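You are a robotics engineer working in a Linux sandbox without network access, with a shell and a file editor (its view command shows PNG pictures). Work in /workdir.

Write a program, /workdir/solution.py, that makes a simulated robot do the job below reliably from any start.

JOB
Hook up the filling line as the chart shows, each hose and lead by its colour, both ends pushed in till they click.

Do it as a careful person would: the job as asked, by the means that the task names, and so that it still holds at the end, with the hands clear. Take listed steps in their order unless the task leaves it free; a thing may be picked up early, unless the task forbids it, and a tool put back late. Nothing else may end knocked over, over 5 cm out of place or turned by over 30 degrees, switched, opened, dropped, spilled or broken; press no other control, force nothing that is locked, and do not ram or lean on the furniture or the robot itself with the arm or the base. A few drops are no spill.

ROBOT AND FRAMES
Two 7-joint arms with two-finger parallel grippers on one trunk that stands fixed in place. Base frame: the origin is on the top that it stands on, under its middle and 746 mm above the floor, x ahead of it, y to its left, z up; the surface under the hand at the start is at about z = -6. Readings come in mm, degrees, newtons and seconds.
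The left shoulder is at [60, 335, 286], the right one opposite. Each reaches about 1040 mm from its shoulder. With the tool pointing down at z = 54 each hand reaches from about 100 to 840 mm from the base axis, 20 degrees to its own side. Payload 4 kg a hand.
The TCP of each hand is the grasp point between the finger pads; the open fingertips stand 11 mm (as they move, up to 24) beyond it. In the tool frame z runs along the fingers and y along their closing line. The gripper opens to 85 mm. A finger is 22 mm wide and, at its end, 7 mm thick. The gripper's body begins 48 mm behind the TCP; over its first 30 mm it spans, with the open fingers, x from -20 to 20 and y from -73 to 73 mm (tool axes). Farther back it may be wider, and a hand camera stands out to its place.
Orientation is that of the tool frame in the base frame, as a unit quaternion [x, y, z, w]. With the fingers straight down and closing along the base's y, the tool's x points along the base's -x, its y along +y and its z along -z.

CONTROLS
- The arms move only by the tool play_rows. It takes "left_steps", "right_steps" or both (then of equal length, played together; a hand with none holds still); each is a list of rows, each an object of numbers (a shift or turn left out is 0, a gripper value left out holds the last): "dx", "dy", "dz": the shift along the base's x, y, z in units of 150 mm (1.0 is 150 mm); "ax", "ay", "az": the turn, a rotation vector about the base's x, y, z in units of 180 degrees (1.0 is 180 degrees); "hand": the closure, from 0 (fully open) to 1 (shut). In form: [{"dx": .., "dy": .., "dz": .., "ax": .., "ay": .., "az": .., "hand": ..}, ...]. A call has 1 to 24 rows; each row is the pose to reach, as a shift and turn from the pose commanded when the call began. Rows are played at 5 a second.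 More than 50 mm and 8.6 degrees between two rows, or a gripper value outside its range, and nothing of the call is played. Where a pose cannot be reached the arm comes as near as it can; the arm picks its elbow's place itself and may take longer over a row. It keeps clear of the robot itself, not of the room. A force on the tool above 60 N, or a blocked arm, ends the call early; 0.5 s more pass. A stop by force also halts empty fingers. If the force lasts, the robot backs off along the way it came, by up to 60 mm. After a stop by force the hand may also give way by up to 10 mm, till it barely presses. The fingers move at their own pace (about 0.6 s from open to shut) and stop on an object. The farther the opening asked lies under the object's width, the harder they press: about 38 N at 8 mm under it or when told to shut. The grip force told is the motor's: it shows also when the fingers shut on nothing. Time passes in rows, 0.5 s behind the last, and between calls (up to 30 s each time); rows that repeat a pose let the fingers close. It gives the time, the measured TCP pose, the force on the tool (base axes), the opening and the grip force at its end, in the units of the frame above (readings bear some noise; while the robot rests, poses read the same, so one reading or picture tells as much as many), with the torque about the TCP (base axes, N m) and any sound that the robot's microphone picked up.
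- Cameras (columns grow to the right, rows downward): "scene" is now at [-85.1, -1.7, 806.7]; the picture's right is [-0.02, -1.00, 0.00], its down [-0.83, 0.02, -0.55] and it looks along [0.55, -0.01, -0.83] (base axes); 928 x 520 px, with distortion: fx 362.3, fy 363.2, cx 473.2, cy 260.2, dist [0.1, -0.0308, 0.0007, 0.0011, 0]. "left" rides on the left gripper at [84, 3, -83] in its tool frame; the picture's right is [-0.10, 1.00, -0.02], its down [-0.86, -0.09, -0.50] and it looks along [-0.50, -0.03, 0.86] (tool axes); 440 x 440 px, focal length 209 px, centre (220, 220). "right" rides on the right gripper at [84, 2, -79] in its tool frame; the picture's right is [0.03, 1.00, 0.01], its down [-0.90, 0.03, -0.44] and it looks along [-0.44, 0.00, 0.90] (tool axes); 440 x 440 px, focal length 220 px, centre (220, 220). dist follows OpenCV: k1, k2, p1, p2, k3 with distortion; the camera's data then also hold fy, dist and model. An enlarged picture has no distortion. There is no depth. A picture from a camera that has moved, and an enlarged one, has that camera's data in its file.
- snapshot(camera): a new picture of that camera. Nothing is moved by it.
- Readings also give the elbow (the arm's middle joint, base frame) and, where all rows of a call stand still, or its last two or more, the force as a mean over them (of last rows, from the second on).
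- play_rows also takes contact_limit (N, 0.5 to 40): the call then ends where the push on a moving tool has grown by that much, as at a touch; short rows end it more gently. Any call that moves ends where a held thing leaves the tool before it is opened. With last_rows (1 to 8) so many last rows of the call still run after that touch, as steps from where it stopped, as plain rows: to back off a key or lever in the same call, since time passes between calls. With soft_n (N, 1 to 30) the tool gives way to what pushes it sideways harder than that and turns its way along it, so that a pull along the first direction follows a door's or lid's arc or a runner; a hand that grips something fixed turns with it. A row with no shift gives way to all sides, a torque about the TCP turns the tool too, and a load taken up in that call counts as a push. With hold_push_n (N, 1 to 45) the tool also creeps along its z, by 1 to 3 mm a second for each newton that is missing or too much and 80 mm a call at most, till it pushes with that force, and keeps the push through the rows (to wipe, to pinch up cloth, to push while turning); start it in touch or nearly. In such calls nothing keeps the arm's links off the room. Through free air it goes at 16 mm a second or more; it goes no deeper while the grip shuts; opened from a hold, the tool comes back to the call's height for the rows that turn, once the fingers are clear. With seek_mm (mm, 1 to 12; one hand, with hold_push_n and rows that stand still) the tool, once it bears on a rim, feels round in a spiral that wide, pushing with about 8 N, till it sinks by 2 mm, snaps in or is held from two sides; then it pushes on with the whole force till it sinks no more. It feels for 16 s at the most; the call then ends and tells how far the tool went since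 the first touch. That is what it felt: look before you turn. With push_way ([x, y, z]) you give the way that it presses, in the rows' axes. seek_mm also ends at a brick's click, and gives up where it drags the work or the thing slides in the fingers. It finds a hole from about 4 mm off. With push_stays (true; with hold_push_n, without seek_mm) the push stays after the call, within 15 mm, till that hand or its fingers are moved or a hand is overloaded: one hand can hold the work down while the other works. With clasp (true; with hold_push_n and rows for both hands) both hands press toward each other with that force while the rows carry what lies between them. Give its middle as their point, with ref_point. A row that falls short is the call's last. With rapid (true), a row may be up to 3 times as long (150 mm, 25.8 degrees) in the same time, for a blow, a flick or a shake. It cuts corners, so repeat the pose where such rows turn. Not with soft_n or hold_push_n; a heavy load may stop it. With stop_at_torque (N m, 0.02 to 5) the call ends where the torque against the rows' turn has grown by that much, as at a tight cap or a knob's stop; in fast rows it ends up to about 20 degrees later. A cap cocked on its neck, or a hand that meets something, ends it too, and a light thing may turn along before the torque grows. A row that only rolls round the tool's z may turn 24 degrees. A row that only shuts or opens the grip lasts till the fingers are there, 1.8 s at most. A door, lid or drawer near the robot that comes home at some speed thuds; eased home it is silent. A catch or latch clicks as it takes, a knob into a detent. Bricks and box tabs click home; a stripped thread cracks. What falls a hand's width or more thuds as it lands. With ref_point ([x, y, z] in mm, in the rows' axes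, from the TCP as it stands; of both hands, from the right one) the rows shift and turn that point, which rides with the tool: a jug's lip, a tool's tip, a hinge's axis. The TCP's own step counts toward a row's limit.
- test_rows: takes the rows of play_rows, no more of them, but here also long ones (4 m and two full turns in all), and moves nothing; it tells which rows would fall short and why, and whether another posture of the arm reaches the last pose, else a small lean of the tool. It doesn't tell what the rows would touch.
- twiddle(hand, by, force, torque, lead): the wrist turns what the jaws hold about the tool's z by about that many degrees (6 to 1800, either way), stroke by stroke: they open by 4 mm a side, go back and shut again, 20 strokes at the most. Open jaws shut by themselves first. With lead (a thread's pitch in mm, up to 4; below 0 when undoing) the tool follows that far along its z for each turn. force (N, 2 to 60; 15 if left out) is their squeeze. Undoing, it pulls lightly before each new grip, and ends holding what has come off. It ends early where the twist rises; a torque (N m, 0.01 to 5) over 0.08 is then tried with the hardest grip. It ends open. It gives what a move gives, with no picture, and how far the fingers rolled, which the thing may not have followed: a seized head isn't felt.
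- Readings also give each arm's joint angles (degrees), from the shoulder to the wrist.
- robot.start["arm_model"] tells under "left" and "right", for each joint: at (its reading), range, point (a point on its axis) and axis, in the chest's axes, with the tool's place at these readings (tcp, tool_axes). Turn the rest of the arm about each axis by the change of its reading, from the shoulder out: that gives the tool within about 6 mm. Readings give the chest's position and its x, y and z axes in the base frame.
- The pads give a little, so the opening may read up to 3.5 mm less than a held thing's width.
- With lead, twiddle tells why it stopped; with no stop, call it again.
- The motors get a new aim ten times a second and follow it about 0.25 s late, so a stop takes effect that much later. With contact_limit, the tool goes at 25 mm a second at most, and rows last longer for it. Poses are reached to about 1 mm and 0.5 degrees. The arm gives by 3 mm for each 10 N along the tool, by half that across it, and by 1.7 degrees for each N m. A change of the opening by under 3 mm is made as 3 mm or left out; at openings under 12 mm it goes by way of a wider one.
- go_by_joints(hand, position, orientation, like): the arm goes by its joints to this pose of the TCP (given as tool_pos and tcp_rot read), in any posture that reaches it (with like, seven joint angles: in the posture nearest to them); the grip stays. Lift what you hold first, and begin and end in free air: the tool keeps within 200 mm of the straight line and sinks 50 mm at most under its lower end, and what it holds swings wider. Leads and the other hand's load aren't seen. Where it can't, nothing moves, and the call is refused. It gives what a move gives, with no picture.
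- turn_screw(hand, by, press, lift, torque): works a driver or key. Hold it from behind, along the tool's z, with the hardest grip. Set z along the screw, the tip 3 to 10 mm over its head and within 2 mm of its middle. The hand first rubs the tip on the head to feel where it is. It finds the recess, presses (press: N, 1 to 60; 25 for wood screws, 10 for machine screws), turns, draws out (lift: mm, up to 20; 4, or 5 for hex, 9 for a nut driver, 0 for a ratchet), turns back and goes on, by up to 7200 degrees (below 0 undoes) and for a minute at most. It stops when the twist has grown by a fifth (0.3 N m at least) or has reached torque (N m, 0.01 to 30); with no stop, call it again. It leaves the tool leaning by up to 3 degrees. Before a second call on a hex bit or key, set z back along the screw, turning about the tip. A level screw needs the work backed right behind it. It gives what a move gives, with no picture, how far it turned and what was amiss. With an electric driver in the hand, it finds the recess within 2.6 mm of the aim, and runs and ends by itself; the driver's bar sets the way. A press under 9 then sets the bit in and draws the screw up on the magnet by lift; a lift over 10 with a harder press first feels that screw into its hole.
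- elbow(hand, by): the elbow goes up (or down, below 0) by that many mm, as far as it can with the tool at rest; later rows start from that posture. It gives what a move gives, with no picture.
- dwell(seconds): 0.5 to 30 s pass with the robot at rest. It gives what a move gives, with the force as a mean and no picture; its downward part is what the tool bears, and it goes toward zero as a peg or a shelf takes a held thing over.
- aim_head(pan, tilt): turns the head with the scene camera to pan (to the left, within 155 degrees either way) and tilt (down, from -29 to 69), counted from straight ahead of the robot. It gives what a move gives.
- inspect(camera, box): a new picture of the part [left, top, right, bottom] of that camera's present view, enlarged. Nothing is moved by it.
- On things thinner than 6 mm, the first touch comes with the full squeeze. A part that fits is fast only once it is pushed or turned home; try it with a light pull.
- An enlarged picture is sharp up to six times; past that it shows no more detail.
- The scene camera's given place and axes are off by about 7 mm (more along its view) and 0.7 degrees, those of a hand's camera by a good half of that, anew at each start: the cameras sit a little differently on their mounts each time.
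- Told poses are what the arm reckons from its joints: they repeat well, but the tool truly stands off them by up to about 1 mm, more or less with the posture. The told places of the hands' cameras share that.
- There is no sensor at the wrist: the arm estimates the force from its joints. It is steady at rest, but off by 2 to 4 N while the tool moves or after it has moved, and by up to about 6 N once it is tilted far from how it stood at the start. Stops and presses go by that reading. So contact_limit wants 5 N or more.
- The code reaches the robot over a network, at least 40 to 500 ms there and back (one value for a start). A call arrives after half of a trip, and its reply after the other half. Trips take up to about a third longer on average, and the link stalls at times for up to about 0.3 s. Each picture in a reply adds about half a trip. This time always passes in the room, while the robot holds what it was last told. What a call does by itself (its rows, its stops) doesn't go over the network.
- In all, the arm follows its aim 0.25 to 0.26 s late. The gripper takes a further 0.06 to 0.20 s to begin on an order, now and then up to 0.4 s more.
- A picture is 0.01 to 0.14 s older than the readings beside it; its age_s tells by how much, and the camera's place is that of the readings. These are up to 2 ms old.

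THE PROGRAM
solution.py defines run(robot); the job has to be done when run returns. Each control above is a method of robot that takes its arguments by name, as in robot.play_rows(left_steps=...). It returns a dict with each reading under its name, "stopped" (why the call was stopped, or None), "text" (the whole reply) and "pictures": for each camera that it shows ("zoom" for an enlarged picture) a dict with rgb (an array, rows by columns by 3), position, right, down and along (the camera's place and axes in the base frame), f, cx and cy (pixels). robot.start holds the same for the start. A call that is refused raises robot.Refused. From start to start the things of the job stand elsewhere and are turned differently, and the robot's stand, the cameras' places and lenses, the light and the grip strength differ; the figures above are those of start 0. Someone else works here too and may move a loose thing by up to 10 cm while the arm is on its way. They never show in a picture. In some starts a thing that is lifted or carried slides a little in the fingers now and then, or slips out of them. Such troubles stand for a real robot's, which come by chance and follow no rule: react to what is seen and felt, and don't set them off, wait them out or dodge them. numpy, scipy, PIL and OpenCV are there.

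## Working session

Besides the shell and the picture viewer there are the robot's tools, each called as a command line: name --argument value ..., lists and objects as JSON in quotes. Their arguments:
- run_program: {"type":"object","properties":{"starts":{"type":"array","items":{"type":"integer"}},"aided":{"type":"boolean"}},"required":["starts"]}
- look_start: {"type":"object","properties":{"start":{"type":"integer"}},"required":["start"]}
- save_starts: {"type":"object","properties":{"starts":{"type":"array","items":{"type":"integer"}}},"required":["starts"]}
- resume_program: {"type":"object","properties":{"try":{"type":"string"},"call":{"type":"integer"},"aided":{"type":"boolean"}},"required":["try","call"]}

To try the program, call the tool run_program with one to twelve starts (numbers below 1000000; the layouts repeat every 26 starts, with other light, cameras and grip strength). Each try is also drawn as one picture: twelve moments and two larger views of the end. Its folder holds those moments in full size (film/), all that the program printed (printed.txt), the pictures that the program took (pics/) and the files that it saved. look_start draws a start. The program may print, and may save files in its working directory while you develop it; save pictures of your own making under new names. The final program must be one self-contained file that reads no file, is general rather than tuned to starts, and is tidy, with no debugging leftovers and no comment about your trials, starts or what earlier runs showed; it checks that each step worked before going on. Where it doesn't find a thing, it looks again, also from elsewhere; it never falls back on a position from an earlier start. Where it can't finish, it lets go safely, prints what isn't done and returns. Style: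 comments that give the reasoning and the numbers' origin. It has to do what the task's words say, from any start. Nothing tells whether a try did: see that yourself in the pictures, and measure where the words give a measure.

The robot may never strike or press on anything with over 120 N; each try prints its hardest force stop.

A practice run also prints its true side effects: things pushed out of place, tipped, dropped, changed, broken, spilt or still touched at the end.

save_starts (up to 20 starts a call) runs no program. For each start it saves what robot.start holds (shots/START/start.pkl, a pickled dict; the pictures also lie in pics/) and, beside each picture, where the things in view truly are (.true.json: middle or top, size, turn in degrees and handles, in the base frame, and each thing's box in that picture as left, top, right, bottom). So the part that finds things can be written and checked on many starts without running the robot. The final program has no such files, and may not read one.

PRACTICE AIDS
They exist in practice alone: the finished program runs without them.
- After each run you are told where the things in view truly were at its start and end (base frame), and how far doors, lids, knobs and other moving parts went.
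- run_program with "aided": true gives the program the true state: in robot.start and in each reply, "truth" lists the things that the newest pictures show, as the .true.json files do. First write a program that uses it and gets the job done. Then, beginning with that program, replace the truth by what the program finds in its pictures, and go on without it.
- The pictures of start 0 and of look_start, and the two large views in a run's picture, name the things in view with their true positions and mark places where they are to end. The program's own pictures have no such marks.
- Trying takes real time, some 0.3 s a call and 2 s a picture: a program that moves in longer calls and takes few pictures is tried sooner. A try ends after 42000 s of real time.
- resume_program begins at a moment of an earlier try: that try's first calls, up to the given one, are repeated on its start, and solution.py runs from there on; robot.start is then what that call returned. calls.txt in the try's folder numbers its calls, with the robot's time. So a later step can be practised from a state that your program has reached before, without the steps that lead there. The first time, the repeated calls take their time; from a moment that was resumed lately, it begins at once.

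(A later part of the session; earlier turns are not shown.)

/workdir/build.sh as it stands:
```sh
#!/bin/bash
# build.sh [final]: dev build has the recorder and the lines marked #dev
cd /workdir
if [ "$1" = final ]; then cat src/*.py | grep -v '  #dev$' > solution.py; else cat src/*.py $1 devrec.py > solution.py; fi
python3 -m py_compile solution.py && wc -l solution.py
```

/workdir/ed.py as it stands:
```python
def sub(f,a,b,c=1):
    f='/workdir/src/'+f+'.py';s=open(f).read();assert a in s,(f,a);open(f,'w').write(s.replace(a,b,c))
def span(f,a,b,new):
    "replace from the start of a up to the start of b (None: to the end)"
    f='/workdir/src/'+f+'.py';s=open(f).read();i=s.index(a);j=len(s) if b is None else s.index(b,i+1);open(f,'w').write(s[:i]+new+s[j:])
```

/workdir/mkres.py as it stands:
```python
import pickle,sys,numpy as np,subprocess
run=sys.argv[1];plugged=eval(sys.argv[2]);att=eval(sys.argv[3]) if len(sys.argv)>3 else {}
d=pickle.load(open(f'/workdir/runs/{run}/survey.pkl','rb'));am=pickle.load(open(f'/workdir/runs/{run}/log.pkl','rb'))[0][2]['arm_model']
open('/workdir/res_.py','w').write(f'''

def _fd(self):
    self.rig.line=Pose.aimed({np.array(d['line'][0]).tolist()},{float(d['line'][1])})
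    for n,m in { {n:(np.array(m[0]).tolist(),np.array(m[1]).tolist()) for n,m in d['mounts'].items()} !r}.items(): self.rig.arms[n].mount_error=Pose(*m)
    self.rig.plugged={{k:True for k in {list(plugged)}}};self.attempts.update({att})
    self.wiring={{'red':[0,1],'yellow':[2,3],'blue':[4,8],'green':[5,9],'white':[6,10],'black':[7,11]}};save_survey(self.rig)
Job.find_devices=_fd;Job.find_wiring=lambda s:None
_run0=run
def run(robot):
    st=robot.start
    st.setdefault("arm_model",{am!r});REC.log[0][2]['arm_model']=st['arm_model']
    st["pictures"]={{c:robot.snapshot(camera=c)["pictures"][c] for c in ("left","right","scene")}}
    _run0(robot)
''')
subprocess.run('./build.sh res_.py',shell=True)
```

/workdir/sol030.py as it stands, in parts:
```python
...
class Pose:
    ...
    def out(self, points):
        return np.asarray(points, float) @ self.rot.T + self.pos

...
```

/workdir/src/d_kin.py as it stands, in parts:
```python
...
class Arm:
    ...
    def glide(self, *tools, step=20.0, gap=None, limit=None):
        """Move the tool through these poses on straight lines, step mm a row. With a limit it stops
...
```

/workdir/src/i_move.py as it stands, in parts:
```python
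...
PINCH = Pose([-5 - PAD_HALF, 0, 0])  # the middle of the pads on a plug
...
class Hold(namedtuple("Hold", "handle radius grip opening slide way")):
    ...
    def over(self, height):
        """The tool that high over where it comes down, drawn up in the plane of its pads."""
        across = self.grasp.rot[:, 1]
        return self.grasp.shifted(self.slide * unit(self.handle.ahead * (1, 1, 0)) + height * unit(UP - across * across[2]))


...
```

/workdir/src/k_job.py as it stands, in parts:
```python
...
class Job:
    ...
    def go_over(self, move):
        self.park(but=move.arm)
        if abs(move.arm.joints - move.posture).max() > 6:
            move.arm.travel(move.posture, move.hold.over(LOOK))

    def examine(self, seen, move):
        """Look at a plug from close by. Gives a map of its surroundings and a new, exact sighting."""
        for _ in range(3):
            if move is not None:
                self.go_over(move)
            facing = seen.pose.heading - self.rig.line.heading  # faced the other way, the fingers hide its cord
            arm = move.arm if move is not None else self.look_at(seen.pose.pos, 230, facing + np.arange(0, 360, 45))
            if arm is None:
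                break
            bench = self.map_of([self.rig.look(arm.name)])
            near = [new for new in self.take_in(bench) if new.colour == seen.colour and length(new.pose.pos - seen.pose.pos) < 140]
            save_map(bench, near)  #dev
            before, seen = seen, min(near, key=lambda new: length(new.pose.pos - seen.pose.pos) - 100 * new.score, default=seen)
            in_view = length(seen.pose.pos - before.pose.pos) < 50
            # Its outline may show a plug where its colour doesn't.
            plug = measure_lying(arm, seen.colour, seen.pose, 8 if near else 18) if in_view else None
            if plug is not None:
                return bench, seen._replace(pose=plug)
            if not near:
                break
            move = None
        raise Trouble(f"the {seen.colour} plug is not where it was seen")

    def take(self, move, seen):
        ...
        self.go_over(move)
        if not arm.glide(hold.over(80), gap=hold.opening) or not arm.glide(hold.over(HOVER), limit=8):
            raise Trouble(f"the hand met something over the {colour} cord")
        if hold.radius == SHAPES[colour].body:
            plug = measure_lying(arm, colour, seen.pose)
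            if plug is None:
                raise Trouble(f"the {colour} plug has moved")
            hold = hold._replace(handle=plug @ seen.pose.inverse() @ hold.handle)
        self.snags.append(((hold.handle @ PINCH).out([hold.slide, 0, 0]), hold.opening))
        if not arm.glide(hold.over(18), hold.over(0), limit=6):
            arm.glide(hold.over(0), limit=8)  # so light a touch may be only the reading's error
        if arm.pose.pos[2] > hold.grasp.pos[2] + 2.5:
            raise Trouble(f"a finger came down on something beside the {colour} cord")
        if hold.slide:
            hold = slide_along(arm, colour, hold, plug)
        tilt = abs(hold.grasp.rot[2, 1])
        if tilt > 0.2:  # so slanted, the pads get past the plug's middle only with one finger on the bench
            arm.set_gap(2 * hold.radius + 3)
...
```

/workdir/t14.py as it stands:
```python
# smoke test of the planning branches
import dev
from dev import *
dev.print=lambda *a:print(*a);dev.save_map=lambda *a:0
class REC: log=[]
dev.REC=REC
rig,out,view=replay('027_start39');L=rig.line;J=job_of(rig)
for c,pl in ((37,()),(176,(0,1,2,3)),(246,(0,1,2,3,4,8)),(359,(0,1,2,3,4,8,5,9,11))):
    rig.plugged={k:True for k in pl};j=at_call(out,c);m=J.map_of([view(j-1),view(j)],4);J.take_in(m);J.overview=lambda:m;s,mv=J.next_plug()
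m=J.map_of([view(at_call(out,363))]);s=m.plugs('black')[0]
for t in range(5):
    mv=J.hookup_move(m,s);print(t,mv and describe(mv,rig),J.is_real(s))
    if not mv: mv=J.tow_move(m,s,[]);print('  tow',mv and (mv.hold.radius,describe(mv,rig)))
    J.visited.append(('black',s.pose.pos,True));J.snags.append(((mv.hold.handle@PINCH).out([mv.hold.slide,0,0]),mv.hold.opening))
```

```bash
cd /workdir && cut -c1-190 runs/035_start3028/log.txt | head -60; ls runs/035_start3028/pics | head -30 | tr '\n' ' '
```

```text
NEXT yellow [(47, [-10.0, -182.0], None)] call 5
  lying yellow [481.8 -50.2   3.9] h66.2 r1.1 2.5 0.96
  TOW right r 3.5 at [ -59. -262.    4.] h-61 lean 20 roll 0 endroll 0 open 22 slide 0 cost 10.9 to [-136. -133.] []
  took right gap 5.3 grip 40.7 off [-0.24  0.55  0.62]
  STOP 15 stopped in row 8 (right hand): the force on the tool changed by as much as was asked; the  None
NEXT yellow [(8, [-57.0, -290.0], 'right')] call 22
  lying yellow [ 435.6 -153.6    5.7] h-46.9 r-1.5 4.2 0.99
  HOOK right PUMP IN swing 46 at [ -48. -279.    8.] h-46 lean 10 roll 0 endroll 0 open 28 slide 0 cost 3.2 to [ -70. -220.]
  STOP 28 stopped in row 3 (right hand): the force on the tool changed by as much as was asked; the  None
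Trying again, since the hand met something over the yellow cord.
NEXT yellow [(17, [-57.0, -287.0], 'left')] call 33
  lying yellow [ 434.8 -153.6    5.3] h-46.9 r-0.5 3.9 1.0
  HOOK left PUMP IN swing 45 at [ -49. -278.    8.] h-45 lean 10 roll 0 endroll 0 open 22 slide 0 cost 4.2 to [ -70. -220.]
  STOP 40 stopped in row 3 (left hand): the force on the tool changed by as much as was asked; the c None
Trying again, since the hand met something over the yellow cord.
NEXT yellow [(27, [-58.0, -288.0], 'right')] call 45
  lying yellow [ 435.5 -153.9    5.6] h-47.0 r-1.3 4.2 0.99
  HOOK right PUMP IN swing 45 at [ -48. -279.    8.] h-45 lean 10 roll 0 endroll 0 open 22 slide 0 cost 4.2 to [ -70. -220.]
  STOP 51 stopped in row 3 (right hand): the force on the tool changed by as much as was asked; the  None
Trying again, since the hand met something over the yellow cord.
NEXT yellow [(50, [-55.0, -287.0], None)] call 56
  lying yellow [ 437.8 -156.     2.8] h-47.1 r-0.0 1.3 1.0
  TOW right r 8 at [ -48. -280.    8.] h-46 lean 20 roll 0 endroll 0 open 22 slide -20 cost 10.1 to [-144. -274.] []
  lying yellow [ 434.7 -153.     4.2] h-47.1 r-0.8 2.7 1.0
  lying yellow [ 435.9 -153.8    3.1] h-47.2 r-0.3 1.7 0.98
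  took right gap 16.0 grip 41.0 off [-0.45 -0.55 -0.26]
  STOP 70 stopped in row 3 (right hand): the force on the tool changed by as much as was asked; the  None
NEXT yellow [(7, [-121.0, -295.0], 'right')] call 78
  lying yellow [ 370.5 -156.7    4.7] h-76.6 r-2.8 3.3 0.98
  HOOK right PUMP IN swing 76 at [-115. -283.    8.] h-76 lean 10 roll 0 endroll 0 open 28 slide 0 cost 3.6 to [ -70. -220.]
  lying yellow [ 370.5 -156.4    3.7] h-76.7 r-2.5 2.2 0.98
  took right gap 16.0 grip 40.4 off [-0.4   0.12 -0.08]
  held [-0.4  0.5  0.1] h-0.3 r-0.4 0.97
  hole [0.   1.21 1.4 ]
  push cap 40 [-0.1  0.3] -15.2:0 -12.1:-1 -9.0:0 -7.8:3 -7.2:7 -6.0:9 -4.0:11 -3.6:16 -3.0:18 -2.5:23 -1.7:25 1.7:23! [ 0.2 -0.6]
  disc [-0.   1.4  2. ] 0.84
  standout [ 0.9  0.  -0. ] h0.0 r-0.4 1.0
  JUDGE PUMP IN True
  disc [0.  0.8 2. ] 0.88
  standout [0.4 0.  0.1] h0.3 r-0.0 1.0
  JUDGE URN OUT True
  disc [0.  1.  2.6] 0.87
  standout [ 0.4 -0.   0.1] h0.1 r0.1 0.98
  JUDGE FILTER IN True
  disc [0.  0.8 2.8] 0.86
  standout [ 0.2  0.3 -0. ] h-1.7 r-0.4 0.99
  JUDGE FILTER OUT True
  disc [0.  1.  3.4] 0.86
  standout [ 0.6  0.  -0.2] h-0.0 r-0.8 1.0
  JUDGE PUMP IN True
  disc [0.  1.  3.4] 0.86
  standout [ 1.2  0.1 -0.1] h-0.0 r-0.6 0.99
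  JUDGE PUMP A True
  disc [0.  1.2 4. ] 0.86
  standout [ 0.4 -0.1 -0.1] h0.4 r-0.3 0.99
  JUDGE PUMP B True
  disc [0.  0.8 4.6] 0.85
  standout [ 0.6  0.1 -0.1] h0.4 r-0.6 0.94
  JUDGE PUMP START True
  disc [0.  1.2 4.6] 0.86
661_zoom.json 661_zoom.png 662_left.json 662_left.png 663_right.json 663_right.png 664_scene.json 664_scene.png 665_zoom.json 665_zoom.png 666_zoom.json 666_zoom.png 669_right.json 669_right.png 670_zoom.json 670_zoom.png 682_zoom.json 682_zoom.png 683_zoom.json 683_zoom.png 686_right.json 686_right.png 687_zoom.json 687_zoom.png 694_zoom.json 694_zoom.png 695_zoom.json 695_zoom.png 698_left.json 698_left.png 
```

```bash
cd /workdir && python3 - <<'E'
from ed import *
sub('k_job','''        self.snags.append(((hold.handle @ PINCH).out([hold.slide, 0, 0]), hold.opening))
''','')
sub('k_job','''        self.go_over(move)
        if not arm.glide(hold.over(80)''','''        self.go_over(move)
        self.snags.append(((hold.handle @ PINCH).out([hold.slide, 0, 0]), hold.opening))
        if not arm.glide(hold.over(80)''')
E
python3 mkres.py 034_start3028 "[k for k in range(12) if k!=3]"
```

```text
2018 solution.py
```

resume_program --try "034_start3028" --call 556

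```text
start 3028: the program ran to its end; ended at 1430 s after 291 calls; force stops 0; side effects: none; picture: runs/036_start3028/film.png
truly, at the start (base frame, mm): red hose middle [382.0, 65.0, -2.0]; red coupler middle [322.0, 167.0, 1.0], turned -149.0 degrees; red coupler middle [418.0, -49.0, 1.0], turned 11.0 degrees; yellow hose middle [347.0, 104.0, 2.0]; yellow coupler middle [356.0, 218.0, 1.0], turned 178.0 degrees; yellow coupler middle [351.0, -11.0, 1.0], turned 1.0 degrees; blue hose middle [178.0, -39.0, -3.0]; blue coupler middle [215.0, 138.0, 1.0], turned -1.0 degrees; blue coupler middle [136.0, -214.0, 1.0], turned 145.0 degrees; green hose middle [303.0, -541.0, -3.0]; green coupler middle [357.0, -370.0, 1.0], turned 172.0 degrees; green coupler middle [214.0, -695.0, 1.0], turned -32.0 degrees; white lead middle [391.0, -229.0, -4.0]; white plug middle [268.0, -93.0, 0.0], turned -107.0 degrees; white plug middle [429.0, -409.0, 0.0], turned -16.0 degrees; black lead middle [276.0, -298.0, -4.0]
truly, at the end (base frame, mm): red hose middle [415.0, 67.0, 33.0]; red coupler middle [480.0, 123.0, 39.0], turned -91.0 degrees; red coupler middle [478.0, 23.0, 39.0], turned 98.0 degrees; yellow hose middle [413.0, -68.0, 37.0]; yellow coupler middle [477.0, -26.0, 39.0], turned -92.0 degrees; yellow coupler middle [477.0, -97.0, 39.0], turned 89.0 degrees; blue hose middle [395.0, -256.0, 22.0]; blue coupler middle [475.0, -142.0, 40.0], turned 108.0 degrees; blue coupler middle [473.0, -351.0, 39.0], turned 90.0 degrees; green hose middle [394.0, -285.0, 21.0]; green coupler middle [475.0, -187.0, 39.0], turned 83.0 degrees; green coupler middle [471.0, -396.0, 39.0], turned 92.0 degrees; white lead middle [390.0, -344.0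, 20.0]; white plug middle [475.0, -237.0, 39.0], turned 89.0 degrees; white plug middle [471.0, -466.0, 39.0], turned 91.0 degrees; black lead middle [382.0, -406.0, 18.0]
Trying again, since the yellow plug is not where it was seen.
Trying again, since the yellow plug is not where it was seen.
Trying again, since the fingers did not close on the yellow cord alone.
Trying again, since no hand can get at the yellow plug.
Trying again, since no hand can get at the yellow plug.
Trying again, since a finger came down on something beside the yellow cord.
Trying again, since a finger came down on something beside the yellow cord.
Trying again, since a finger came down on something beside the yellow cord.
Trying again, since the hand met something over the yellow cord.
Trying again, since the fingers did not get beside the yellow plug.
Trying again, since the hand met something over the yellow cord.
Trying again, since the hand met something over the yellow cord.
Trying again, since the yellow cord caught, or its plug slipped out, on the way.
All twelve ends are home as the chart shows.
```

```bash
cd /workdir && grep -v "lying\|disc\|standout\|JUDGE" runs/036_start3028/log.txt | cut -c1-135 | sed 's/stopped in row.*//' | head -90
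```

```text
NEXT yellow [(16, [-73.0, -253.0], 'right'), (41, [-12.0, -182.0], None)] call 5
Trying again, since the yellow plug is not where it was seen.
NEXT yellow [(30, [-72.0, -254.0], 'right'), (41, [-12.0, -182.0], None)] call 20
Trying again, since the yellow plug is not where it was seen.
NEXT yellow [(41, [-12.0, -182.0], None)] call 28
  TOW right r 8 at [  -8. -173.    8.] h62 lean 20 roll -24 endroll -24 open 22 slide -8 cost 19.5 to [-133. -106.] []
  took right gap 12.5 grip 41.0 off [2.99 0.64 1.68]
Trying again, since the fingers did not close on the yellow cord alone.
  STOP 44 
NEXT yellow [(30, [-9.0, -174.0], None)] call 50
Trying again, since no hand can get at the yellow plug.
NEXT yellow [(40, [-5.0, -176.0], None)] call 58
Trying again, since no hand can get at the yellow plug.
NEXT yellow [(50, [-5.0, -176.0], None)] call 66
  TOW right r 3.5 at [ -49. -252.    4.] h-9 lean 0 roll 0 endroll 0 open 22 slide 0 cost 15.0 to [-126. -123.] []
  STOP 75 
Trying again, since a finger came down on something beside the yellow cord.
NEXT yellow [(79, [-11.0, -181.0], None)] call 81
  TOW right r 3.5 at [ -53. -265.    4.] h-42 lean 0 roll 0 endroll 0 open 16 slide 0 cost 15.1 to [-130. -137.] []
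  STOP 89 
  STOP 90 
Trying again, since a finger came down on something beside the yellow cord.
NEXT yellow [(87, [-11.0, -182.0], None)] call 96
  TOW right r 3.5 at [ -56. -263.    4.] h-57 lean 20 roll 0 endroll 0 open 34 slide 0 cost 14.1 to [-133. -135.] []
  took right gap 5.3 grip 40.6 off [0.11 0.23 0.72]
  STOP 106 
NEXT yellow [(9, [-27.0, -280.0], 'left')] call 113
  HOOK left PUMP IN swing 34 at [ -26. -270.    8.] h-34 lean 10 roll 0 endroll 0 open 22 slide -14 cost 6.2 to [ -70. -220.]
  STOP 122 
  STOP 123 
Trying again, since a finger came down on something beside the yellow cord.
  STOP 124 
NEXT yellow [(19, [-37.0, -282.0], 'right')] call 129
  HOOK right PUMP IN swing 35 at [ -25. -273.    8.] h-35 lean 10 roll 0 endroll 0 open 22 slide -8 cost 5.9 to [ -70. -220.]
  STOP 136 
Trying again, since the hand met something over the yellow cord.
NEXT yellow [(29, [-37.0, -282.0], 'right')] call 141
  HOOK right PUMP IN swing 35 at [ -25. -273.    8.] h-35 lean 10 roll 0 endroll 0 open 22 slide -32 cost 7.9 to [ -70. -220.]
Trying again, since the fingers did not get beside the yellow plug.
  STOP 159 
  STOP 160 
NEXT yellow [(50, [-26.0, -280.0], None)] call 165
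  TOW right r 8 at [ -26. -268.    8.] h-33 lean 20 roll 0 endroll 0 open 22 slide -44 cost 11.3 to [-155. -188.] []
  took right gap 16.0 grip 40.8 off [-0.9  -2.56 -0.4 ]
  STOP 178 
  STOP 181 
  STOP 182 
NEXT yellow [(49, [-26.0, -277.0], 'left')] call 188
  HOOK left PUMP IN swing 32 at [ -26. -264.    8.] h-32 lean 10 roll 0 endroll 0 open 28 slide 0 cost 2.9 to [ -70. -220.]
  STOP 195 
Trying again, since the hand met something over the yellow cord.
NEXT yellow [(59, [-26.0, -277.0], 'left')] call 200
  HOOK left PUMP IN swing 32 at [ -26. -264.    8.] h-32 lean 10 roll 0 endroll 0 open 22 slide 0 cost 3.9 to [ -70. -220.]
  STOP 207 
Trying again, since the hand met something over the yellow cord.
NEXT yellow [(69, [-26.0, -277.0], 'left')] call 212
  HOOK left PUMP IN swing 32 at [ -26. -264.    8.] h-32 lean 10 roll 0 endroll 0 open 22 slide -14 cost 5.9 to [ -70. -220.]
  took left gap 15.6 grip 41.0 off [-1.99 -2.32 -0.24]
  STOP 225 
Trying again, since the yellow cord caught, or its plug slipped out, on the way.
NEXT yellow [(7, [-116.0, -288.0], 'right')] call 233
  HOOK right PUMP IN swing 71 at [-112. -277.    8.] h-71 lean 10 roll 0 endroll 0 open 28 slide 0 cost 3.5 to [ -70. -220.]
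  took right gap 16.0 grip 41.2 off [ 0.63  0.25 -0.26]
  held [-0.7  0.2  0.6] h-0.0 r-0.3 0.94
  hole [ 0.   -1.27  1.  ]
  push cap 48 [ 0.4 -0.6] -15.3:0 -11.9:0 -8.9:0 -7.9:5 -7.0:8 -5.5:8 -4.4:12 -4.2:16 -3.4:20 -3.2:24 -2.2:27 1.7:24! [-0.1 -0.6]
All twelve ends are home as the chart shows.
 wall 554 {'snapshot': [19, 10.1], 'inspect': [76, 56.5], 'go_by_joints': [97, 152.1], 'play_rows': [99, 272.1]}
```

```bash
cd /workdir && ./build.sh && python3 t14.py | tail -1 && rm -rf src037 && cp -r src src037
```

```text
2004 solution.py
4 at [ -99. -350.    7.] h90 lean 10 roll 0 endroll 0 open 20 slide -26 cost 8.7 to [ -70. -405.] True
```

run_program --starts '[3020,5030,5056,5031,5028,5024,5018,5022,5032,5020,5026,5029]'

```text
start 3020: the program ran to its end; ended at 922 s after 563 calls; force stops 0; side effects: none; picture: runs/037_start3020/film.png
truly, at the start (base frame, mm): red hose middle [728.0, 4.0, -4.0]; red coupler middle [828.0, 69.0, 0.0], turned 123.0 degrees; red coupler middle [632.0, -65.0, 0.0], turned -60.0 degrees; yellow hose middle [822.0, 94.0, -4.0]; yellow coupler middle [937.0, 101.0, 0.0], turned -90.0 degrees; yellow coupler middle [709.0, 74.0, 0.0], turned -71.0 degrees; blue hose middle [755.0, 238.0, -4.0]; blue coupler middle [924.0, 233.0, 0.0], turned -114.0 degrees; blue coupler middle [633.0, 137.0, 0.0], turned 156.0 degrees; green hose middle [170.0, -18.0, -4.0]; green coupler middle [339.0, 40.0, 0.0], turned 102.0 degrees; green coupler middle [6.0, -91.0, 0.0], turned 114.0 degrees; white lead middle [363.0, -25.0, -6.0]; white plug middle [555.0, -24.0, -2.0], turned -97.0 degrees; white plug middle [194.0, -99.0, -2.0], turned 133.0 degrees; black lead middle [278.0, 114.0, -6.0]
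truly, at the end (base frame, mm): red hose middle [767.0, -12.0, 34.0]; red coupler middle [829.0, -69.0, 38.0], turned 7.0 degrees; red coupler middle [730.0, -79.0, 37.0], turned 7.0 degrees; yellow hose middle [645.0, -24.0, 34.0]; yellow coupler middle [680.0, -85.0, 38.0], turned 174.0 degrees; yellow coupler middle [610.0, -93.0, 38.0], turned -177.0 degrees; blue hose middle [447.0, -27.0, 29.0]; blue coupler middle [566.0, -98.0, 38.0], turned -176.0 degrees; blue coupler middle [357.0, -119.0, 37.0], turned -176.0 degrees; green hose middle [414.0, -33.0, 23.0]; green coupler middle [521.0, -102.0, 37.0], turned -170.0 degrees; green coupler middle [312.0, -125.0, 37.0], turned -175.0 degrees; white lead middle [342.0, -36.0, 16.0]; white plug middle [471.0, -109.0, 37.0], turned -174.0 degrees; white plug middle [243.0, -133.0, 37.0], turned -175.0 degrees; black lead middle [293.0, -36.0, 21.0]
Trying again, since a finger came down on something beside the red cord.
Trying again, since a finger came down on something beside the red cord.
Trying again, since no hand can get at the red plug.
Trying again, since no hand can get at the red plug.
Trying again, since the fingers did not get beside the red plug.
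All twelve ends are home as the chart shows.

start 5030: the program ran to its end; ended at 1110 s after 601 calls; force stops 0; side effects: none; picture: runs/037_start5030/film.png
truly, at the start (base frame, mm): red hose middle [382.0, 65.0, -2.0]; red coupler middle [322.0, 167.0, 1.0], turned -149.0 degrees; red coupler middle [418.0, -49.0, 1.0], turned 11.0 degrees; yellow hose middle [347.0, 104.0, 2.0]; yellow coupler middle [356.0, 218.0, 1.0], turned 178.0 degrees; yellow coupler middle [351.0, -11.0, 1.0], turned 1.0 degrees; blue hose middle [178.0, -39.0, -3.0]; blue coupler middle [215.0, 138.0, 1.0], turned -1.0 degrees; blue coupler middle [136.0, -214.0, 1.0], turned 145.0 degrees; green hose middle [303.0, -540.0, -3.0]; green coupler middle [357.0, -369.0, 1.0], turned 172.0 degrees; green coupler middle [215.0, -695.0, 1.0], turned -32.0 degrees; white lead middle [391.0, -229.0, -4.0]; white plug middle [268.0, -93.0, 0.0], turned -107.0 degrees; white plug middle [429.0, -409.0, 0.0], turned -16.0 degrees; black lead middle [276.0, -298.0, -4.0]
truly, at the end (base frame, mm): red hose middle [415.0, 67.0, 33.0]; red coupler middle [480.0, 123.0, 39.0], turned -89.0 degrees; red coupler middle [478.0, 24.0, 39.0], turned 107.0 degrees; yellow hose middle [419.0, -64.0, 22.0]; yellow coupler middle [478.0, -26.0, 39.0], turned -92.0 degrees; yellow coupler middle [477.0, -96.0, 39.0], turned -91.0 degrees; blue hose middle [393.0, -251.0, 28.0]; blue coupler middle [476.0, -141.0, 39.0], turned 89.0 degrees; blue coupler middle [473.0, -351.0, 39.0], turned 90.0 degrees; green hose middle [396.0, -285.0, 17.0]; green coupler middle [475.0, -186.0, 39.0], turned 83.0 degrees; green coupler middle [472.0, -396.0, 39.0], turned 91.0 degrees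; white lead middle [397.0, -333.0, 17.0]; white plug middle [475.0, -236.0, 39.0], turned 88.0 degrees; white plug middle [472.0, -466.0, 39.0], turned -91.0 degrees; black lead middle [401.0, -399.0, 18.0]
Trying again, since the black plug is not where it was seen.
Trying again, since a finger came down on something beside the white cord.
Trying again, since no hand can get at the white plug.
All twelve ends are home as the chart shows.

start 5056: the program ran to its end; ended at 974 s after 564 calls; force stops 1, the hardest at 89 N; side effects: none; picture: runs/037_start5056/film.png
truly, at the start (base frame, mm): red hose middle [382.0, 65.0, -2.0]; red coupler middle [322.0, 167.0, 1.0], turned -149.0 degrees; red coupler middle [418.0, -49.0, 1.0], turned 11.0 degrees; yellow hose middle [347.0, 104.0, 2.0]; yellow coupler middle [356.0, 218.0, 1.0], turned 178.0 degrees; yellow coupler middle [351.0, -11.0, 1.0], turned 1.0 degrees; blue hose middle [178.0, -39.0, -3.0]; blue coupler middle [215.0, 138.0, 1.0], turned -1.0 degrees; blue coupler middle [136.0, -214.0, 1.0], turned 145.0 degrees; green hose middle [303.0, -540.0, -3.0]; green coupler middle [357.0, -369.0, 1.0], turned 172.0 degrees; green coupler middle [215.0, -695.0, 1.0], turned -32.0 degrees; white lead middle [391.0, -229.0, -4.0]; white plug middle [268.0, -93.0, 0.0], turned -107.0 degrees; white plug middle [429.0, -409.0, 0.0], turned -16.0 degrees; black lead middle [276.0, -298.0, -4.0]
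truly, at the end (base frame, mm): red hose middle [415.0, 67.0, 33.0]; red coupler middle [480.0, 124.0, 39.0], turned -90.0 degrees; red coupler middle [478.0, 24.0, 39.0], turned 99.0 degrees; yellow hose middle [418.0, -62.0, 21.0]; yellow coupler middle [477.0, -26.0, 39.0], turned -92.0 degrees; yellow coupler middle [477.0, -96.0, 39.0], turned -91.0 degrees; blue hose middle [392.0, -251.0, 31.0]; blue coupler middle [476.0, -141.0, 39.0], turned 91.0 degrees; blue coupler middle [473.0, -351.0, 39.0], turned 87.0 degrees; green hose middle [393.0, -284.0, 23.0]; green coupler middle [475.0, -186.0, 39.0], turned 74.0 degrees; green coupler middle [471.0, -396.0, 39.0], turned -90.0 degrees; white lead middle [388.0, -344.0, 24.0]; white plug middle [475.0, -236.0, 39.0], turned 89.0 degrees; white plug middle [472.0, -466.0, 39.0], turned -95.0 degrees; black lead middle [407.0, -419.0, 58.0]
Trying again, since the right arm was stopped: stopped (right hand): the force on the tool passed its limit at 89 N (the readings are from after the stop); the commanded pose is now the measured one.
Trying again, since the yellow plug is not where it was seen.
Trying again, since the yellow plug is not where it was seen.
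All twelve ends are home as the chart shows.

start 5031: the program ran to its end; ended at 760 s after 503 calls; force stops 0; side effects: none; picture: runs/037_start5031/film.png
truly, at the start (base frame, mm): red hose middle [423.0, 78.0, -5.0]; red coupler middle [447.0, 195.0, -1.0], turned -6.0 degrees; red coupler middle [390.0, -38.0, -1.0], turned -18.0 degrees; yellow hose middle [396.0, 198.0, -5.0]; yellow coupler middle [447.0, 301.0, -1.0], turned 153.0 degrees; yellow coupler middle [345.0, 95.0, -1.0], turned -25.0 degrees; blue hose middle [180.0, 107.0, -5.0]; blue coupler middle [201.0, 281.0, -1.0], turned -21.0 degrees; blue coupler middle [237.0, -53.0, -1.0], turned -145.0 degrees; green hose middle [154.0, -352.0, -5.0]; green coupler middle [194.0, -176.0, -1.0], turned -2.0 degrees; white lead middle [372.0, -339.0, -6.0]; white plug middle [364.0, -148.0, -2.0], turned -174.0 degrees; white plug middle [405.0, -522.0, -3.0], turned 27.0 degrees; black lead middle [337.0, -401.0, -4.0]; black plug middle [399.0, -204.0, -2.0], turned -20.0 degrees
truly, at the end (base frame, mm): red hose middle [426.0, 120.0, 31.0]; red coupler middle [492.0, 174.0, 37.0], turned 89.0 degrees; red coupler middle [489.0, 73.0, 36.0], turned -160.0 degrees; yellow hose middle [422.0, -3.0, 32.0]; yellow coupler middle [487.0, 24.0, 37.0], turned 75.0 degrees; yellow coupler middle [485.0, -46.0, 37.0], turned -90.0 degrees; blue hose middle [399.0, -200.0, 24.0]; blue coupler middle [484.0, -91.0, 37.0], turned -91.0 degrees; blue coupler middle [478.0, -301.0, 36.0], turned -104.0 degrees; green hose middle [398.0, -234.0, 27.0]; green coupler middle [483.0, -136.0, 36.0], turned -84.0 degrees; green coupler middle [476.0, -346.0, 37.0], turned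 89.0 degrees; white lead middle [395.0, -309.0, 14.0]; white plug middle [482.0, -186.0, 37.0], turned -92.0 degrees; white plug middle [475.0, -416.0, 36.0], turned 89.0 degrees; black lead middle [390.0, -353.0, 13.0]
All twelve ends are home as the chart shows.

start 5028: the program ran to its end; ended at 1117 s after 640 calls; force stops 0; side effects: none; picture: runs/037_start5028/film.png
truly, at the start (base frame, mm): red hose middle [864.0, -134.0, 0.0]; red coupler middle [979.0, -159.0, 3.0], turned 83.0 degrees; red coupler middle [753.0, -87.0, 3.0], turned -119.0 degrees; yellow hose middle [673.0, 127.0, 0.0]; yellow coupler middle [788.0, 125.0, 3.0], turned 90.0 degrees; yellow coupler middle [558.0, 131.0, 3.0], turned -92.0 degrees; blue hose middle [840.0, 61.0, -1.0]; blue coupler middle [983.0, -41.0, 3.0], turned -139.0 degrees; blue coupler middle [671.0, 91.0, 3.0], turned 96.0 degrees; green hose middle [293.0, 78.0, -1.0]; green coupler middle [460.0, 72.0, 3.0], turned 111.0 degrees; green coupler middle [178.0, 189.0, 3.0], turned -156.0 degrees; white lead middle [484.0, -63.0, -2.0]; white plug middle [659.0, -100.0, 2.0], turned -134.0 degrees; white plug middle [315.0, -141.0, 2.0], turned 127.0 degrees; black lead middle [361.0, -57.0, -2.0]
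truly, at the end (base frame, mm): red hose middle [804.0, -118.0, 33.0]; red coupler middle [862.0, -182.0, 41.0], turned 179.0 degrees; red coupler middle [761.0, -179.0, 41.0], turned 179.0 degrees; yellow hose middle [682.0, -115.0, 29.0]; yellow coupler middle [712.0, -178.0, 41.0], turned -2.0 degrees; yellow coupler middle [642.0, -177.0, 41.0], turned -1.0 degrees; blue hose middle [488.0, -91.0, 31.0]; blue coupler middle [597.0, -176.0, 41.0], turned 180.0 degrees; blue coupler middle [387.0, -172.0, 41.0], turned 175.0 degrees; green hose middle [454.0, -92.0, 28.0]; green coupler middle [552.0, -175.0, 41.0], turned -2.0 degrees; green coupler middle [342.0, -171.0, 41.0], turned 0.0 degrees; white lead middle [383.0, -87.0, 18.0]; white plug middle [502.0, -175.0, 41.0], turned 179.0 degrees; white plug middle [272.0, -170.0, 41.0], turned 177.0 degrees; black lead middle [333.0, -82.0, 19.0]
Trying again, since no hand can get at the red plug.
Trying again, since no hand can get at the red plug.
Trying again, since no hand can get at the red plug.
Trying again, since no hand can get at the red plug.
Trying again, since no hand can get at the red plug.
Trying again, since no hand can get at the red plug.
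Trying again, since no hand can get at the red plug.
Trying again, since no hand can get at the red plug.
All twelve ends are home as the chart shows.

start 5024: the program ran to its end; ended at 984 s after 604 calls; force stops 0; side effects: none; picture: runs/037_start5024/film.png
truly, at the start (base frame, mm): red hose middle [445.0, 45.0, 5.0]; red coupler middle [457.0, 164.0, 8.0], turned -3.0 degrees; red coupler middle [416.0, -71.0, 8.0], turned 161.0 degrees; yellow hose middle [239.0, 90.0, 5.0]; yellow coupler middle [295.0, 190.0, 8.0], turned 155.0 degrees; yellow coupler middle [175.0, -5.0, 8.0], turned 144.0 degrees; blue hose middle [335.0, 121.0, 4.0]; blue coupler middle [348.0, 299.0, 8.0], turned 179.0 degrees; blue coupler middle [302.0, -55.0, 8.0], turned -19.0 degrees; green hose middle [276.0, -435.0, 4.0]; green coupler middle [245.0, -260.0, 8.0], turned -158.0 degrees; green coupler middle [248.0, -607.0, 8.0], turned -21.0 degrees; white lead middle [441.0, -439.0, 3.0]; white plug middle [435.0, -257.0, 7.0], turned -161.0 degrees; white plug middle [338.0, -593.0, 7.0], turned -56.0 degrees; black lead middle [335.0, -202.0, 3.0]
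truly, at the end (base frame, mm): red hose middle [414.0, 90.0, 42.0]; red coupler middle [477.0, 148.0, 46.0], turned -90.0 degrees; red coupler middle [479.0, 48.0, 46.0], turned 177.0 degrees; yellow hose middle [416.0, -31.0, 41.0]; yellow coupler middle [480.0, -2.0, 46.0], turned -90.0 degrees; yellow coupler middle [481.0, -72.0, 46.0], turned 163.0 degrees; blue hose middle [403.0, -231.0, 32.0]; blue coupler middle [482.0, -117.0, 46.0], turned 81.0 degrees; blue coupler middle [485.0, -327.0, 46.0], turned 80.0 degrees; green hose middle [402.0, -264.0, 36.0]; green coupler middle [482.0, -162.0, 46.0], turned -87.0 degrees; green coupler middle [486.0, -372.0, 46.0], turned -96.0 degrees; white lead middle [410.0, -350.0, 31.0]; white plug middle [483.0, -212.0, 46.0], turned 90.0 degrees; white plug middle [488.0, -442.0, 46.0], turned -96.0 degrees; black lead middle [394.0, -383.0, 35.0]
Trying again, since a finger came down on something beside the blue cord.
Trying again, since the black cord caught, or its plug slipped out, on the way.
Trying again, since the black cord caught, or its plug slipped out, on the way.
All twelve ends are home as the chart shows.

start 5018: the program ran to its end; ended at 918 s after 546 calls; force stops 0; side effects: none; picture: runs/037_start5018/film.png
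truly, at the start (base frame, mm): red hose middle [627.0, -101.0, -1.0]; red coupler middle [745.0, -89.0, 2.0], turned 101.0 degrees; red coupler middle [507.0, -100.0, 2.0], turned -93.0 degrees; yellow hose middle [769.0, 14.0, -1.0]; yellow coupler middle [884.0, 20.0, 2.0], turned -85.0 degrees; yellow coupler middle [654.0, 9.0, 2.0], turned 91.0 degrees; blue hose middle [735.0, 45.0, 1.0]; blue coupler middle [903.0, 66.0, 2.0], turned -71.0 degrees; blue coupler middle [574.0, 111.0, 2.0], turned 49.0 degrees; green hose middle [315.0, 116.0, -2.0]; green coupler middle [484.0, 58.0, 2.0], turned -115.0 degrees; green coupler middle [140.0, 158.0, 2.0], turned 77.0 degrees; white lead middle [387.0, 29.0, -3.0]; white plug middle [567.0, 60.0, 1.0], turned 129.0 degrees; white plug middle [202.0, 3.0, 1.0], turned -66.0 degrees; black lead middle [416.0, -95.0, -3.0]
truly, at the end (base frame, mm): red hose middle [764.0, -56.0, 31.0]; red coupler middle [827.0, -115.0, 40.0], turned 1.0 degrees; red coupler middle [727.0, -121.0, 39.0], turned 164.0 degrees; yellow hose middle [645.0, -61.0, 37.0]; yellow coupler middle [677.0, -123.0, 41.0], turned 94.0 degrees; yellow coupler middle [607.0, -127.0, 40.0], turned -179.0 degrees; blue hose middle [446.0, -55.0, 27.0]; blue coupler middle [562.0, -130.0, 40.0], turned -176.0 degrees; blue coupler middle [353.0, -141.0, 40.0], turned 15.0 degrees; green hose middle [414.0, -56.0, 31.0]; green coupler middle [517.0, -132.0, 40.0], turned -175.0 degrees; green coupler middle [308.0, -144.0, 40.0], turned -176.0 degrees; white lead middle [345.0, -56.0, 19.0]; white plug middle [468.0, -136.0, 40.0], turned 1.0 degrees; white plug middle [238.0, -149.0, 40.0], turned -175.0 degrees; black lead middle [282.0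, -59.0, 15.0]
All twelve ends are home as the chart shows.

start 5022: the program ran to its end; ended at 937 s after 517 calls; force stops 0; side effects: none; picture: runs/037_start5022/film.png
truly, at the start (base frame, mm): red hose middle [728.0, 4.0, -4.0]; red coupler middle [828.0, 69.0, 0.0], turned 123.0 degrees; red coupler middle [632.0, -66.0, 0.0], turned -60.0 degrees; yellow hose middle [822.0, 94.0, -4.0]; yellow coupler middle [937.0, 101.0, 0.0], turned -90.0 degrees; yellow coupler middle [709.0, 74.0, 0.0], turned -71.0 degrees; blue hose middle [755.0, 238.0, -4.0]; blue coupler middle [924.0, 233.0, 0.0], turned -114.0 degrees; blue coupler middle [633.0, 137.0, 0.0], turned 156.0 degrees; green hose middle [170.0, -18.0, -4.0]; green coupler middle [339.0, 40.0, 0.0], turned 102.0 degrees; green coupler middle [6.0, -91.0, 0.0], turned 114.0 degrees; white lead middle [363.0, -25.0, -6.0]; white plug middle [555.0, -24.0, -2.0], turned -97.0 degrees; white plug middle [194.0, -99.0, -2.0], turned 133.0 degrees; black lead middle [278.0, 114.0, -6.0]
truly, at the end (base frame, mm): red hose middle [766.0, -12.0, 35.0]; red coupler middle [829.0, -69.0, 38.0], turned 9.0 degrees; red coupler middle [730.0, -80.0, 37.0], turned 8.0 degrees; yellow hose middle [640.0, -25.0, 35.0]; yellow coupler middle [680.0, -85.0, 37.0], turned 6.0 degrees; yellow coupler middle [610.0, -93.0, 38.0], turned 7.0 degrees; blue hose middle [447.0, -28.0, 29.0]; blue coupler middle [566.0, -98.0, 38.0], turned -177.0 degrees; blue coupler middle [357.0, -120.0, 37.0], turned -176.0 degrees; green hose middle [414.0, -32.0, 23.0]; green coupler middle [521.0, -102.0, 37.0], turned -170.0 degrees; green coupler middle [312.0, -125.0, 37.0], turned -174.0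 degrees; white lead middle [342.0, -36.0, 16.0]; white plug middle [471.0, -109.0, 38.0], turned -174.0 degrees; white plug middle [243.0, -133.0, 37.0], turned -175.0 degrees; black lead middle [293.0, -36.0, 21.0]
Trying again, since the fingers did not get beside the red plug.
All twelve ends are home as the chart shows.

start 5032: the program ran to its end; ended at 859 s after 555 calls; force stops 0; side effects: none; picture: runs/037_start5032/film.png
truly, at the start (base frame, mm): red hose middle [730.0, -39.0, -4.0]; red coupler middle [849.0, -51.0, -1.0], turned 88.0 degrees; red coupler middle [613.0, -13.0, -1.0], turned -106.0 degrees; yellow hose middle [777.0, 93.0, -4.0]; yellow coupler middle [891.0, 80.0, -1.0], turned -92.0 degrees; yellow coupler middle [667.0, 122.0, -1.0], turned 74.0 degrees; blue hose middle [751.0, 201.0, -5.0]; blue coupler middle [899.0, 127.0, -1.0], turned -142.0 degrees; blue coupler middle [606.0, 148.0, -1.0], turned 137.0 degrees; green hose middle [332.0, 161.0, -5.0]; green coupler middle [482.0, 249.0, -1.0], turned 136.0 degrees; green coupler middle [165.0, 161.0, -1.0], turned -109.0 degrees; white lead middle [284.0, 47.0, -5.0]; white plug middle [466.0, -12.0, -2.0], turned -120.0 degrees; white plug middle [109.0, 11.0, -2.0], turned 127.0 degrees; black lead middle [242.0, -23.0, -6.0]
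truly, at the end (base frame, mm): red hose middle [764.0, -47.0, 33.0]; red coupler middle [821.0, -108.0, 37.0], turned 4.0 degrees; red coupler middle [722.0, -113.0, 37.0], turned -115.0 degrees; yellow hose middle [642.0, -53.0, 32.0]; yellow coupler middle [672.0, -115.0, 37.0], turned -175.0 degrees; yellow coupler middle [602.0, -119.0, 37.0], turned 138.0 degrees; blue hose middle [442.0, -44.0, 28.0]; blue coupler middle [557.0, -121.0, 37.0], turned -179.0 degrees; blue coupler middle [347.0, -132.0, 37.0], turned -179.0 degrees; green hose middle [408.0, -47.0, 24.0]; green coupler middle [512.0, -123.0, 37.0], turned -4.0 degrees; green coupler middle [302.0, -134.0, 37.0], turned 5.0 degrees; white lead middle [337.0, -47.0, 15.0]; white plug middle [462.0, -127.0, 37.0], turned -177.0 degrees; white plug middle [232.0, -138.0, 37.0], turned -179.0 degrees; black lead middle [282.0, -45.0, 15.0]
All twelve ends are home as the chart shows.

start 5020: the program ran to its end; ended at 847 s after 547 calls; force stops 0; side effects: none; picture: runs/037_start5020/film.png
truly, at the start (base frame, mm): red hose middle [408.0, 151.0, -2.0]; red coupler middle [354.0, 259.0, 2.0], turned 24.0 degrees; red coupler middle [471.0, 50.0, 2.0], turned -145.0 degrees; yellow hose middle [308.0, 244.0, -2.0]; yellow coupler middle [346.0, 351.0, 2.0], turned -17.0 degrees; yellow coupler middle [260.0, 142.0, 2.0], turned 152.0 degrees; blue hose middle [178.0, 256.0, -2.0]; blue coupler middle [265.0, 408.0, 2.0], turned -45.0 degrees; blue coupler middle [176.0, 88.0, 2.0], turned -161.0 degrees; green hose middle [290.0, -337.0, -2.0]; green coupler middle [223.0, -176.0, 2.0], turned -143.0 degrees; green coupler middle [267.0, -501.0, 2.0], turned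 -31.0 degrees; white lead middle [474.0, -288.0, -4.0]; white plug middle [432.0, -96.0, 1.0], turned 12.0 degrees; white plug middle [517.0, -479.0, 1.0], turned 8.0 degrees; black lead middle [348.0, -182.0, -3.0]
truly, at the end (base frame, mm): red hose middle [407.0, 215.0, 38.0]; red coupler middle [465.0, 276.0, 40.0], turned 158.0 degrees; red coupler middle [475.0, 177.0, 40.0], turned 92.0 degrees; yellow hose middle [420.0, 94.0, 35.0]; yellow coupler middle [480.0, 127.0, 40.0], turned -81.0 degrees; yellow coupler middle [487.0, 57.0, 40.0], turned -64.0 degrees; blue hose middle [421.0, -105.0, 31.0]; blue coupler middle [492.0, 13.0, 40.0], turned -87.0 degrees; blue coupler middle [513.0, -196.0, 40.0], turned -84.0 degrees; green hose middle [425.0, -139.0, 27.0]; green coupler middle [496.0, -32.0, 39.0], turned 95.0 degrees; green coupler middle [517.0, -241.0, 40.0], turned 98.0 degrees; white lead middle [429.0, -211.0, 18.0]; white plug middle [502.0, -82.0, 40.0], turned -84.0 degrees; white plug middle [525.0, -311.0, 39.0], turned -137.0 degrees; black lead middle [430.0, -261.0, 18.0]
All twelve ends are home as the chart shows.

start 5026: the program ran to its end; ended at 743 s after 496 calls; force stops 0; side effects: none; picture: runs/037_start5026/film.png
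truly, at the start (base frame, mm): red hose middle [425.0, 248.0, -2.0]; red coupler middle [412.0, 365.0, 2.0], turned 10.0 degrees; red coupler middle [415.0, 128.0, 2.0], turned -11.0 degrees; yellow hose middle [272.0, 182.0, -1.0]; yellow coupler middle [327.0, 282.0, 2.0], turned 149.0 degrees; yellow coupler middle [237.0, 72.0, 2.0], turned -15.0 degrees; blue hose middle [206.0, -22.0, -2.0]; blue coupler middle [197.0, 154.0, 2.0], turned -171.0 degrees; blue coupler middle [167.0, -197.0, 2.0], turned -23.0 degrees; green hose middle [247.0, -344.0, -2.0]; green coupler middle [300.0, -175.0, 2.0], turned -26.0 degrees; green coupler middle [227.0, -522.0, 2.0], turned 178.0 degrees; white lead middle [448.0, -195.0, -3.0]; white plug middle [422.0, -8.0, 0.0], turned 18.0 degrees; white plug middle [411.0, -385.0, 0.0], turned 167.0 degrees; black lead middle [364.0, -363.0, -3.0]
truly, at the end (base frame, mm): red hose middle [406.0, 155.0, 36.0]; red coupler middle [462.0, 218.0, 40.0], turned -88.0 degrees; red coupler middle [475.0, 119.0, 40.0], turned 103.0 degrees; yellow hose middle [420.0, 34.0, 35.0]; yellow coupler middle [481.0, 70.0, 40.0], turned -87.0 degrees; yellow coupler middle [489.0, 0.0, 40.0], turned -84.0 degrees; blue hose middle [425.0, -164.0, 30.0]; blue coupler middle [494.0, -45.0, 40.0], turned -97.0 degrees; blue coupler middle [518.0, -253.0, 39.0], turned 121.0 degrees; green hose middle [430.0, -198.0, 26.0]; green coupler middle [499.0, -90.0, 39.0], turned -75.0 degrees; green coupler middle [524.0, -298.0, 40.0], turned 97.0 degrees; white lead middle [433.0, -266.0, 19.0]; white plug middle [506.0, -139.0, 39.0], turned -83.0 degrees; white plug middle [533.0, -367.0, 40.0], turned -83.0 degrees; black lead middle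 [436.0, -323.0, 19.0]
All twelve ends are home as the chart shows.

start 5029: the program ran to its end; ended at 1011 s after 541 calls; force stops 0; side effects: none; picture: runs/037_start5029/film.png
truly, at the start (base frame, mm): red hose middle [392.0, 27.0, -3.0]; red coupler middle [356.0, 140.0, -1.0], turned 2.0 degrees; red coupler middle [414.0, -91.0, -2.0], turned -173.0 degrees; yellow hose middle [386.0, 83.0, -5.0]; yellow coupler middle [311.0, 169.0, -2.0], turned -133.0 degrees; yellow coupler middle [438.0, -17.0, -2.0], turned 20.0 degrees; blue hose middle [199.0, 3.0, -5.0]; blue coupler middle [192.0, 176.0, -2.0], turned -165.0 degrees; blue coupler middle [139.0, -163.0, -2.0], turned -34.0 degrees; green hose middle [297.0, -471.0, -5.0]; green coupler middle [239.0, -300.0, -2.0], turned 22.0 degrees; green coupler middle [338.0, -645.0, -2.0], turned -170.0 degrees; white lead middle [467.0, -487.0, -7.0]; white plug middle [388.0, -318.0, -3.0], turned -136.0 degrees; white plug middle [435.0, -663.0, -3.0], turned -50.0 degrees; black lead middle [363.0, -340.0, -7.0]
truly, at the end (base frame, mm): red hose middle [412.0, 50.0, 32.0]; red coupler middle [476.0, 107.0, 36.0], turned -91.0 degrees; red coupler middle [477.0, 7.0, 36.0], turned -92.0 degrees; yellow hose middle [413.0, -72.0, 31.0]; yellow coupler middle [477.0, -43.0, 36.0], turned -90.0 degrees; yellow coupler middle [478.0, -113.0, 36.0], turned -92.0 degrees; blue hose middle [396.0, -269.0, 27.0]; blue coupler middle [478.0, -158.0, 36.0], turned 90.0 degrees; blue coupler middle [479.0, -368.0, 36.0], turned 91.0 degrees; green hose middle [397.0, -303.0, 24.0]; green coupler middle [478.0, -203.0, 36.0], turned -79.0 degrees; green coupler middle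 [480.0, -413.0, 36.0], turned -90.0 degrees; white lead middle [395.0, -374.0, 14.0]; white plug middle [479.0, -253.0, 36.0], turned 89.0 degrees; white plug middle [481.0, -483.0, 36.0], turned -95.0 degrees; black lead middle [391.0, -423.0, 13.0]
All twelve ends are home as the chart shows.
```

```bash
cd /workdir && grep -v "lying\|disc\|standout\|held\|hole" runs/037_start5056/log.txt | cut -c1-150 | sed 's/ the force on the tool changed by as much.*//' | sed -n 9,52p
```

```text
  push cap 48 [ 0.1 -0.2] -15.9:0 -11.8:0 -11.3:6 -11.0:10 -7.5:9 -7.1:12 -6.3:16 -5.8:19 -3.6:22 -1.2:22! -1.1:26! [-0.2  1. ]
  JUDGE NOZZLES B True
NEXT black [(22, [-226.0, -644.0], 'right'), (5, [-102.0, -261.0], 'left')] call 108
  HOOK left PUMP POWER swing -36 at [-101. -258.    7.] h36 lean 10 roll 0 endroll 0 open 26 slide 0 cost 1.8 to [-120. -405.]
  took left gap 14.3 grip 39.6 off [-0.    0.21 -0.19]
  push cap 32 [0.6 0.4] -13.0:0 -9.4:-0 -7.4:3 -6.1:5 -5.1:7 -3.0:8 -1.3:8! -0.4:10! [0.5 0.7]
  JUDGE PUMP POWER True
NEXT black [(18, [-227.0, -651.0], 'right')] call 144
  HOOK right BATTERY POWER swing 74 at [-228. -650.    7.] h-74 lean 5 roll -8 endroll -0 open 20 slide 0 cost 15.7 to [ -70. -665.]
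  took right gap 14.3 grip 39.9 off [-0.39 -0.17  0.19]
  push cap 30 [ 0.  -0.2] -12.6:0 -10.2:3 -9.7:7 -6.6:9 -5.5:11 -1.9:8! -1.8:13! -1.5:18! -1.5:23! [-0.2  1.6]
  JUDGE BATTERY POWER True
NEXT white [(20, [-54.0, -553.0], None), (32, [-233.0, -221.0], 'left')] call 178
  TOW right r 7 at [ -49. -514.    6.] h74 lean 35 roll -10 endroll -10 open 20 slide -8 cost 11.8 to [-207. -516.] []
  took right gap 14.0 grip 39.8 off [ 0.94  0.01 -0.26]
  STOP 193 stopped in row 3 (right hand):
  STOP 195 stopped in row 2 (right hand):
NEXT white [(18, [-124.0, -551.0], 'right'), (16, [-236.0, -220.0], 'left')] call 201
  HOOK left PUMP START swing -175 at [-234. -216.    7.] h175 lean 10 roll 0 endroll 0 open 26 slide 0 cost 4.1 to [-120. -360.]
  took left gap 14.0 grip 39.8 off [-0.02  0.26  0.21]
  push cap 34 [0.4 0.4] -16.8:0 -13.8:0 -10.7:-0 -9.4:3 -8.6:5 -5.4:5 -5.1:9 -4.5:11 -4.0:13 -3.2:15 -2.9:19 -0.2:18! [-0.4  0.3]
  JUDGE PUMP START True
NEXT white [(8, [-93.0, -638.0], 'right')] call 238
  HOOK right SWITCH START swing 60 at [ -98. -629.    7.] h-60 lean 10 roll 0 endroll 0 open 26 slide 0 cost 3.7 to [-120. -590.]
  took right gap 14.3 grip 39.5 off [-0.37  0.22  0.51]
  push cap 35 [-0.5  0.5] -16.4:0 -13.5:0 -11.0:4 -10.0:6 -7.0:7 -6.1:10 -5.0:13 -1.5:12! -0.5:17! [-0.1  0.9]
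  JUDGE SWITCH START True
  STOP 271 stopped (right hand): the force on the tool passed its limit at 89 N (the readings are fro None
Trying again, since the right arm was stopped: stopped (right hand): the force on the tool passed its limit at 89 N (the readings are from after the s
NEXT blue [(9, [-357.0, -361.0], 'left'), (29, [-278.0, 18.0], 'left')] call 275
  HOOK left NOZZLES A swing 106 at [-353. -355.    8.] h-106 lean 10 roll 0 endroll -15 open 28 slide 0 cost 4.7 to [-120. -475.]
  took left gap 16.4 grip 39.7 off [ 0.12 -0.39  0.06]
  push cap 31 [ 0.5 -1.2] -15.2:0 -12.2:-1 -9.8:1 -8.7:3 -8.6:7 -6.3:7 -5.9:9 -5.2:13 -4.9:14 -4.2:17 -3.5:19 -3.4:21 -1.8:21 0.4:21! [-0.5 -0.1]
  JUDGE NOZZLES A True
NEXT blue [(5, [-289.0, -266.0], 'left')] call 314
  HOOK left PUMP A swing -125 at [-286. -259.    8.] h125 lean 10 roll 0 endroll 0 open 28 slide 0 cost 2.9 to [-120. -265.]
  took left gap 16.4 grip 40.0 off [ 0.14 -0.41 -0.05]
  push cap 39 [-0.1 -0.5] -15.2:0 -12.2:0 -9.9:2 -9.2:7 -6.5:7 -6.0:10 -5.3:13 -4.8:16 -4.2:19 -0.2:16! [0.1 0.4]
  JUDGE PUMP A True
NEXT red [(32, [-181.0, 47.0], 'left'), (16, [-71.0, -189.0], 'right')] call 348
  HOOK right FILTER IN swing 79 at [ -69. -185.    8.] h-79 lean 10 roll 0 endroll 0 open 28 slide 0 cost 2.5 to [-120. -100.]
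  took right gap 16.4 grip 39.5 off [ 0.18 -0.24 -0.36]
  push cap 31 [-0.7  0.4] -14.7:0 -12.5:1 -12.1:5 -11.4:9 -8.1:10 -7.7:13 -7.2:15 -6.4:18 -5.2:20 -2.5:20! -2.0:23! [-0.1  1.5]
  JUDGE FILTER IN True
```

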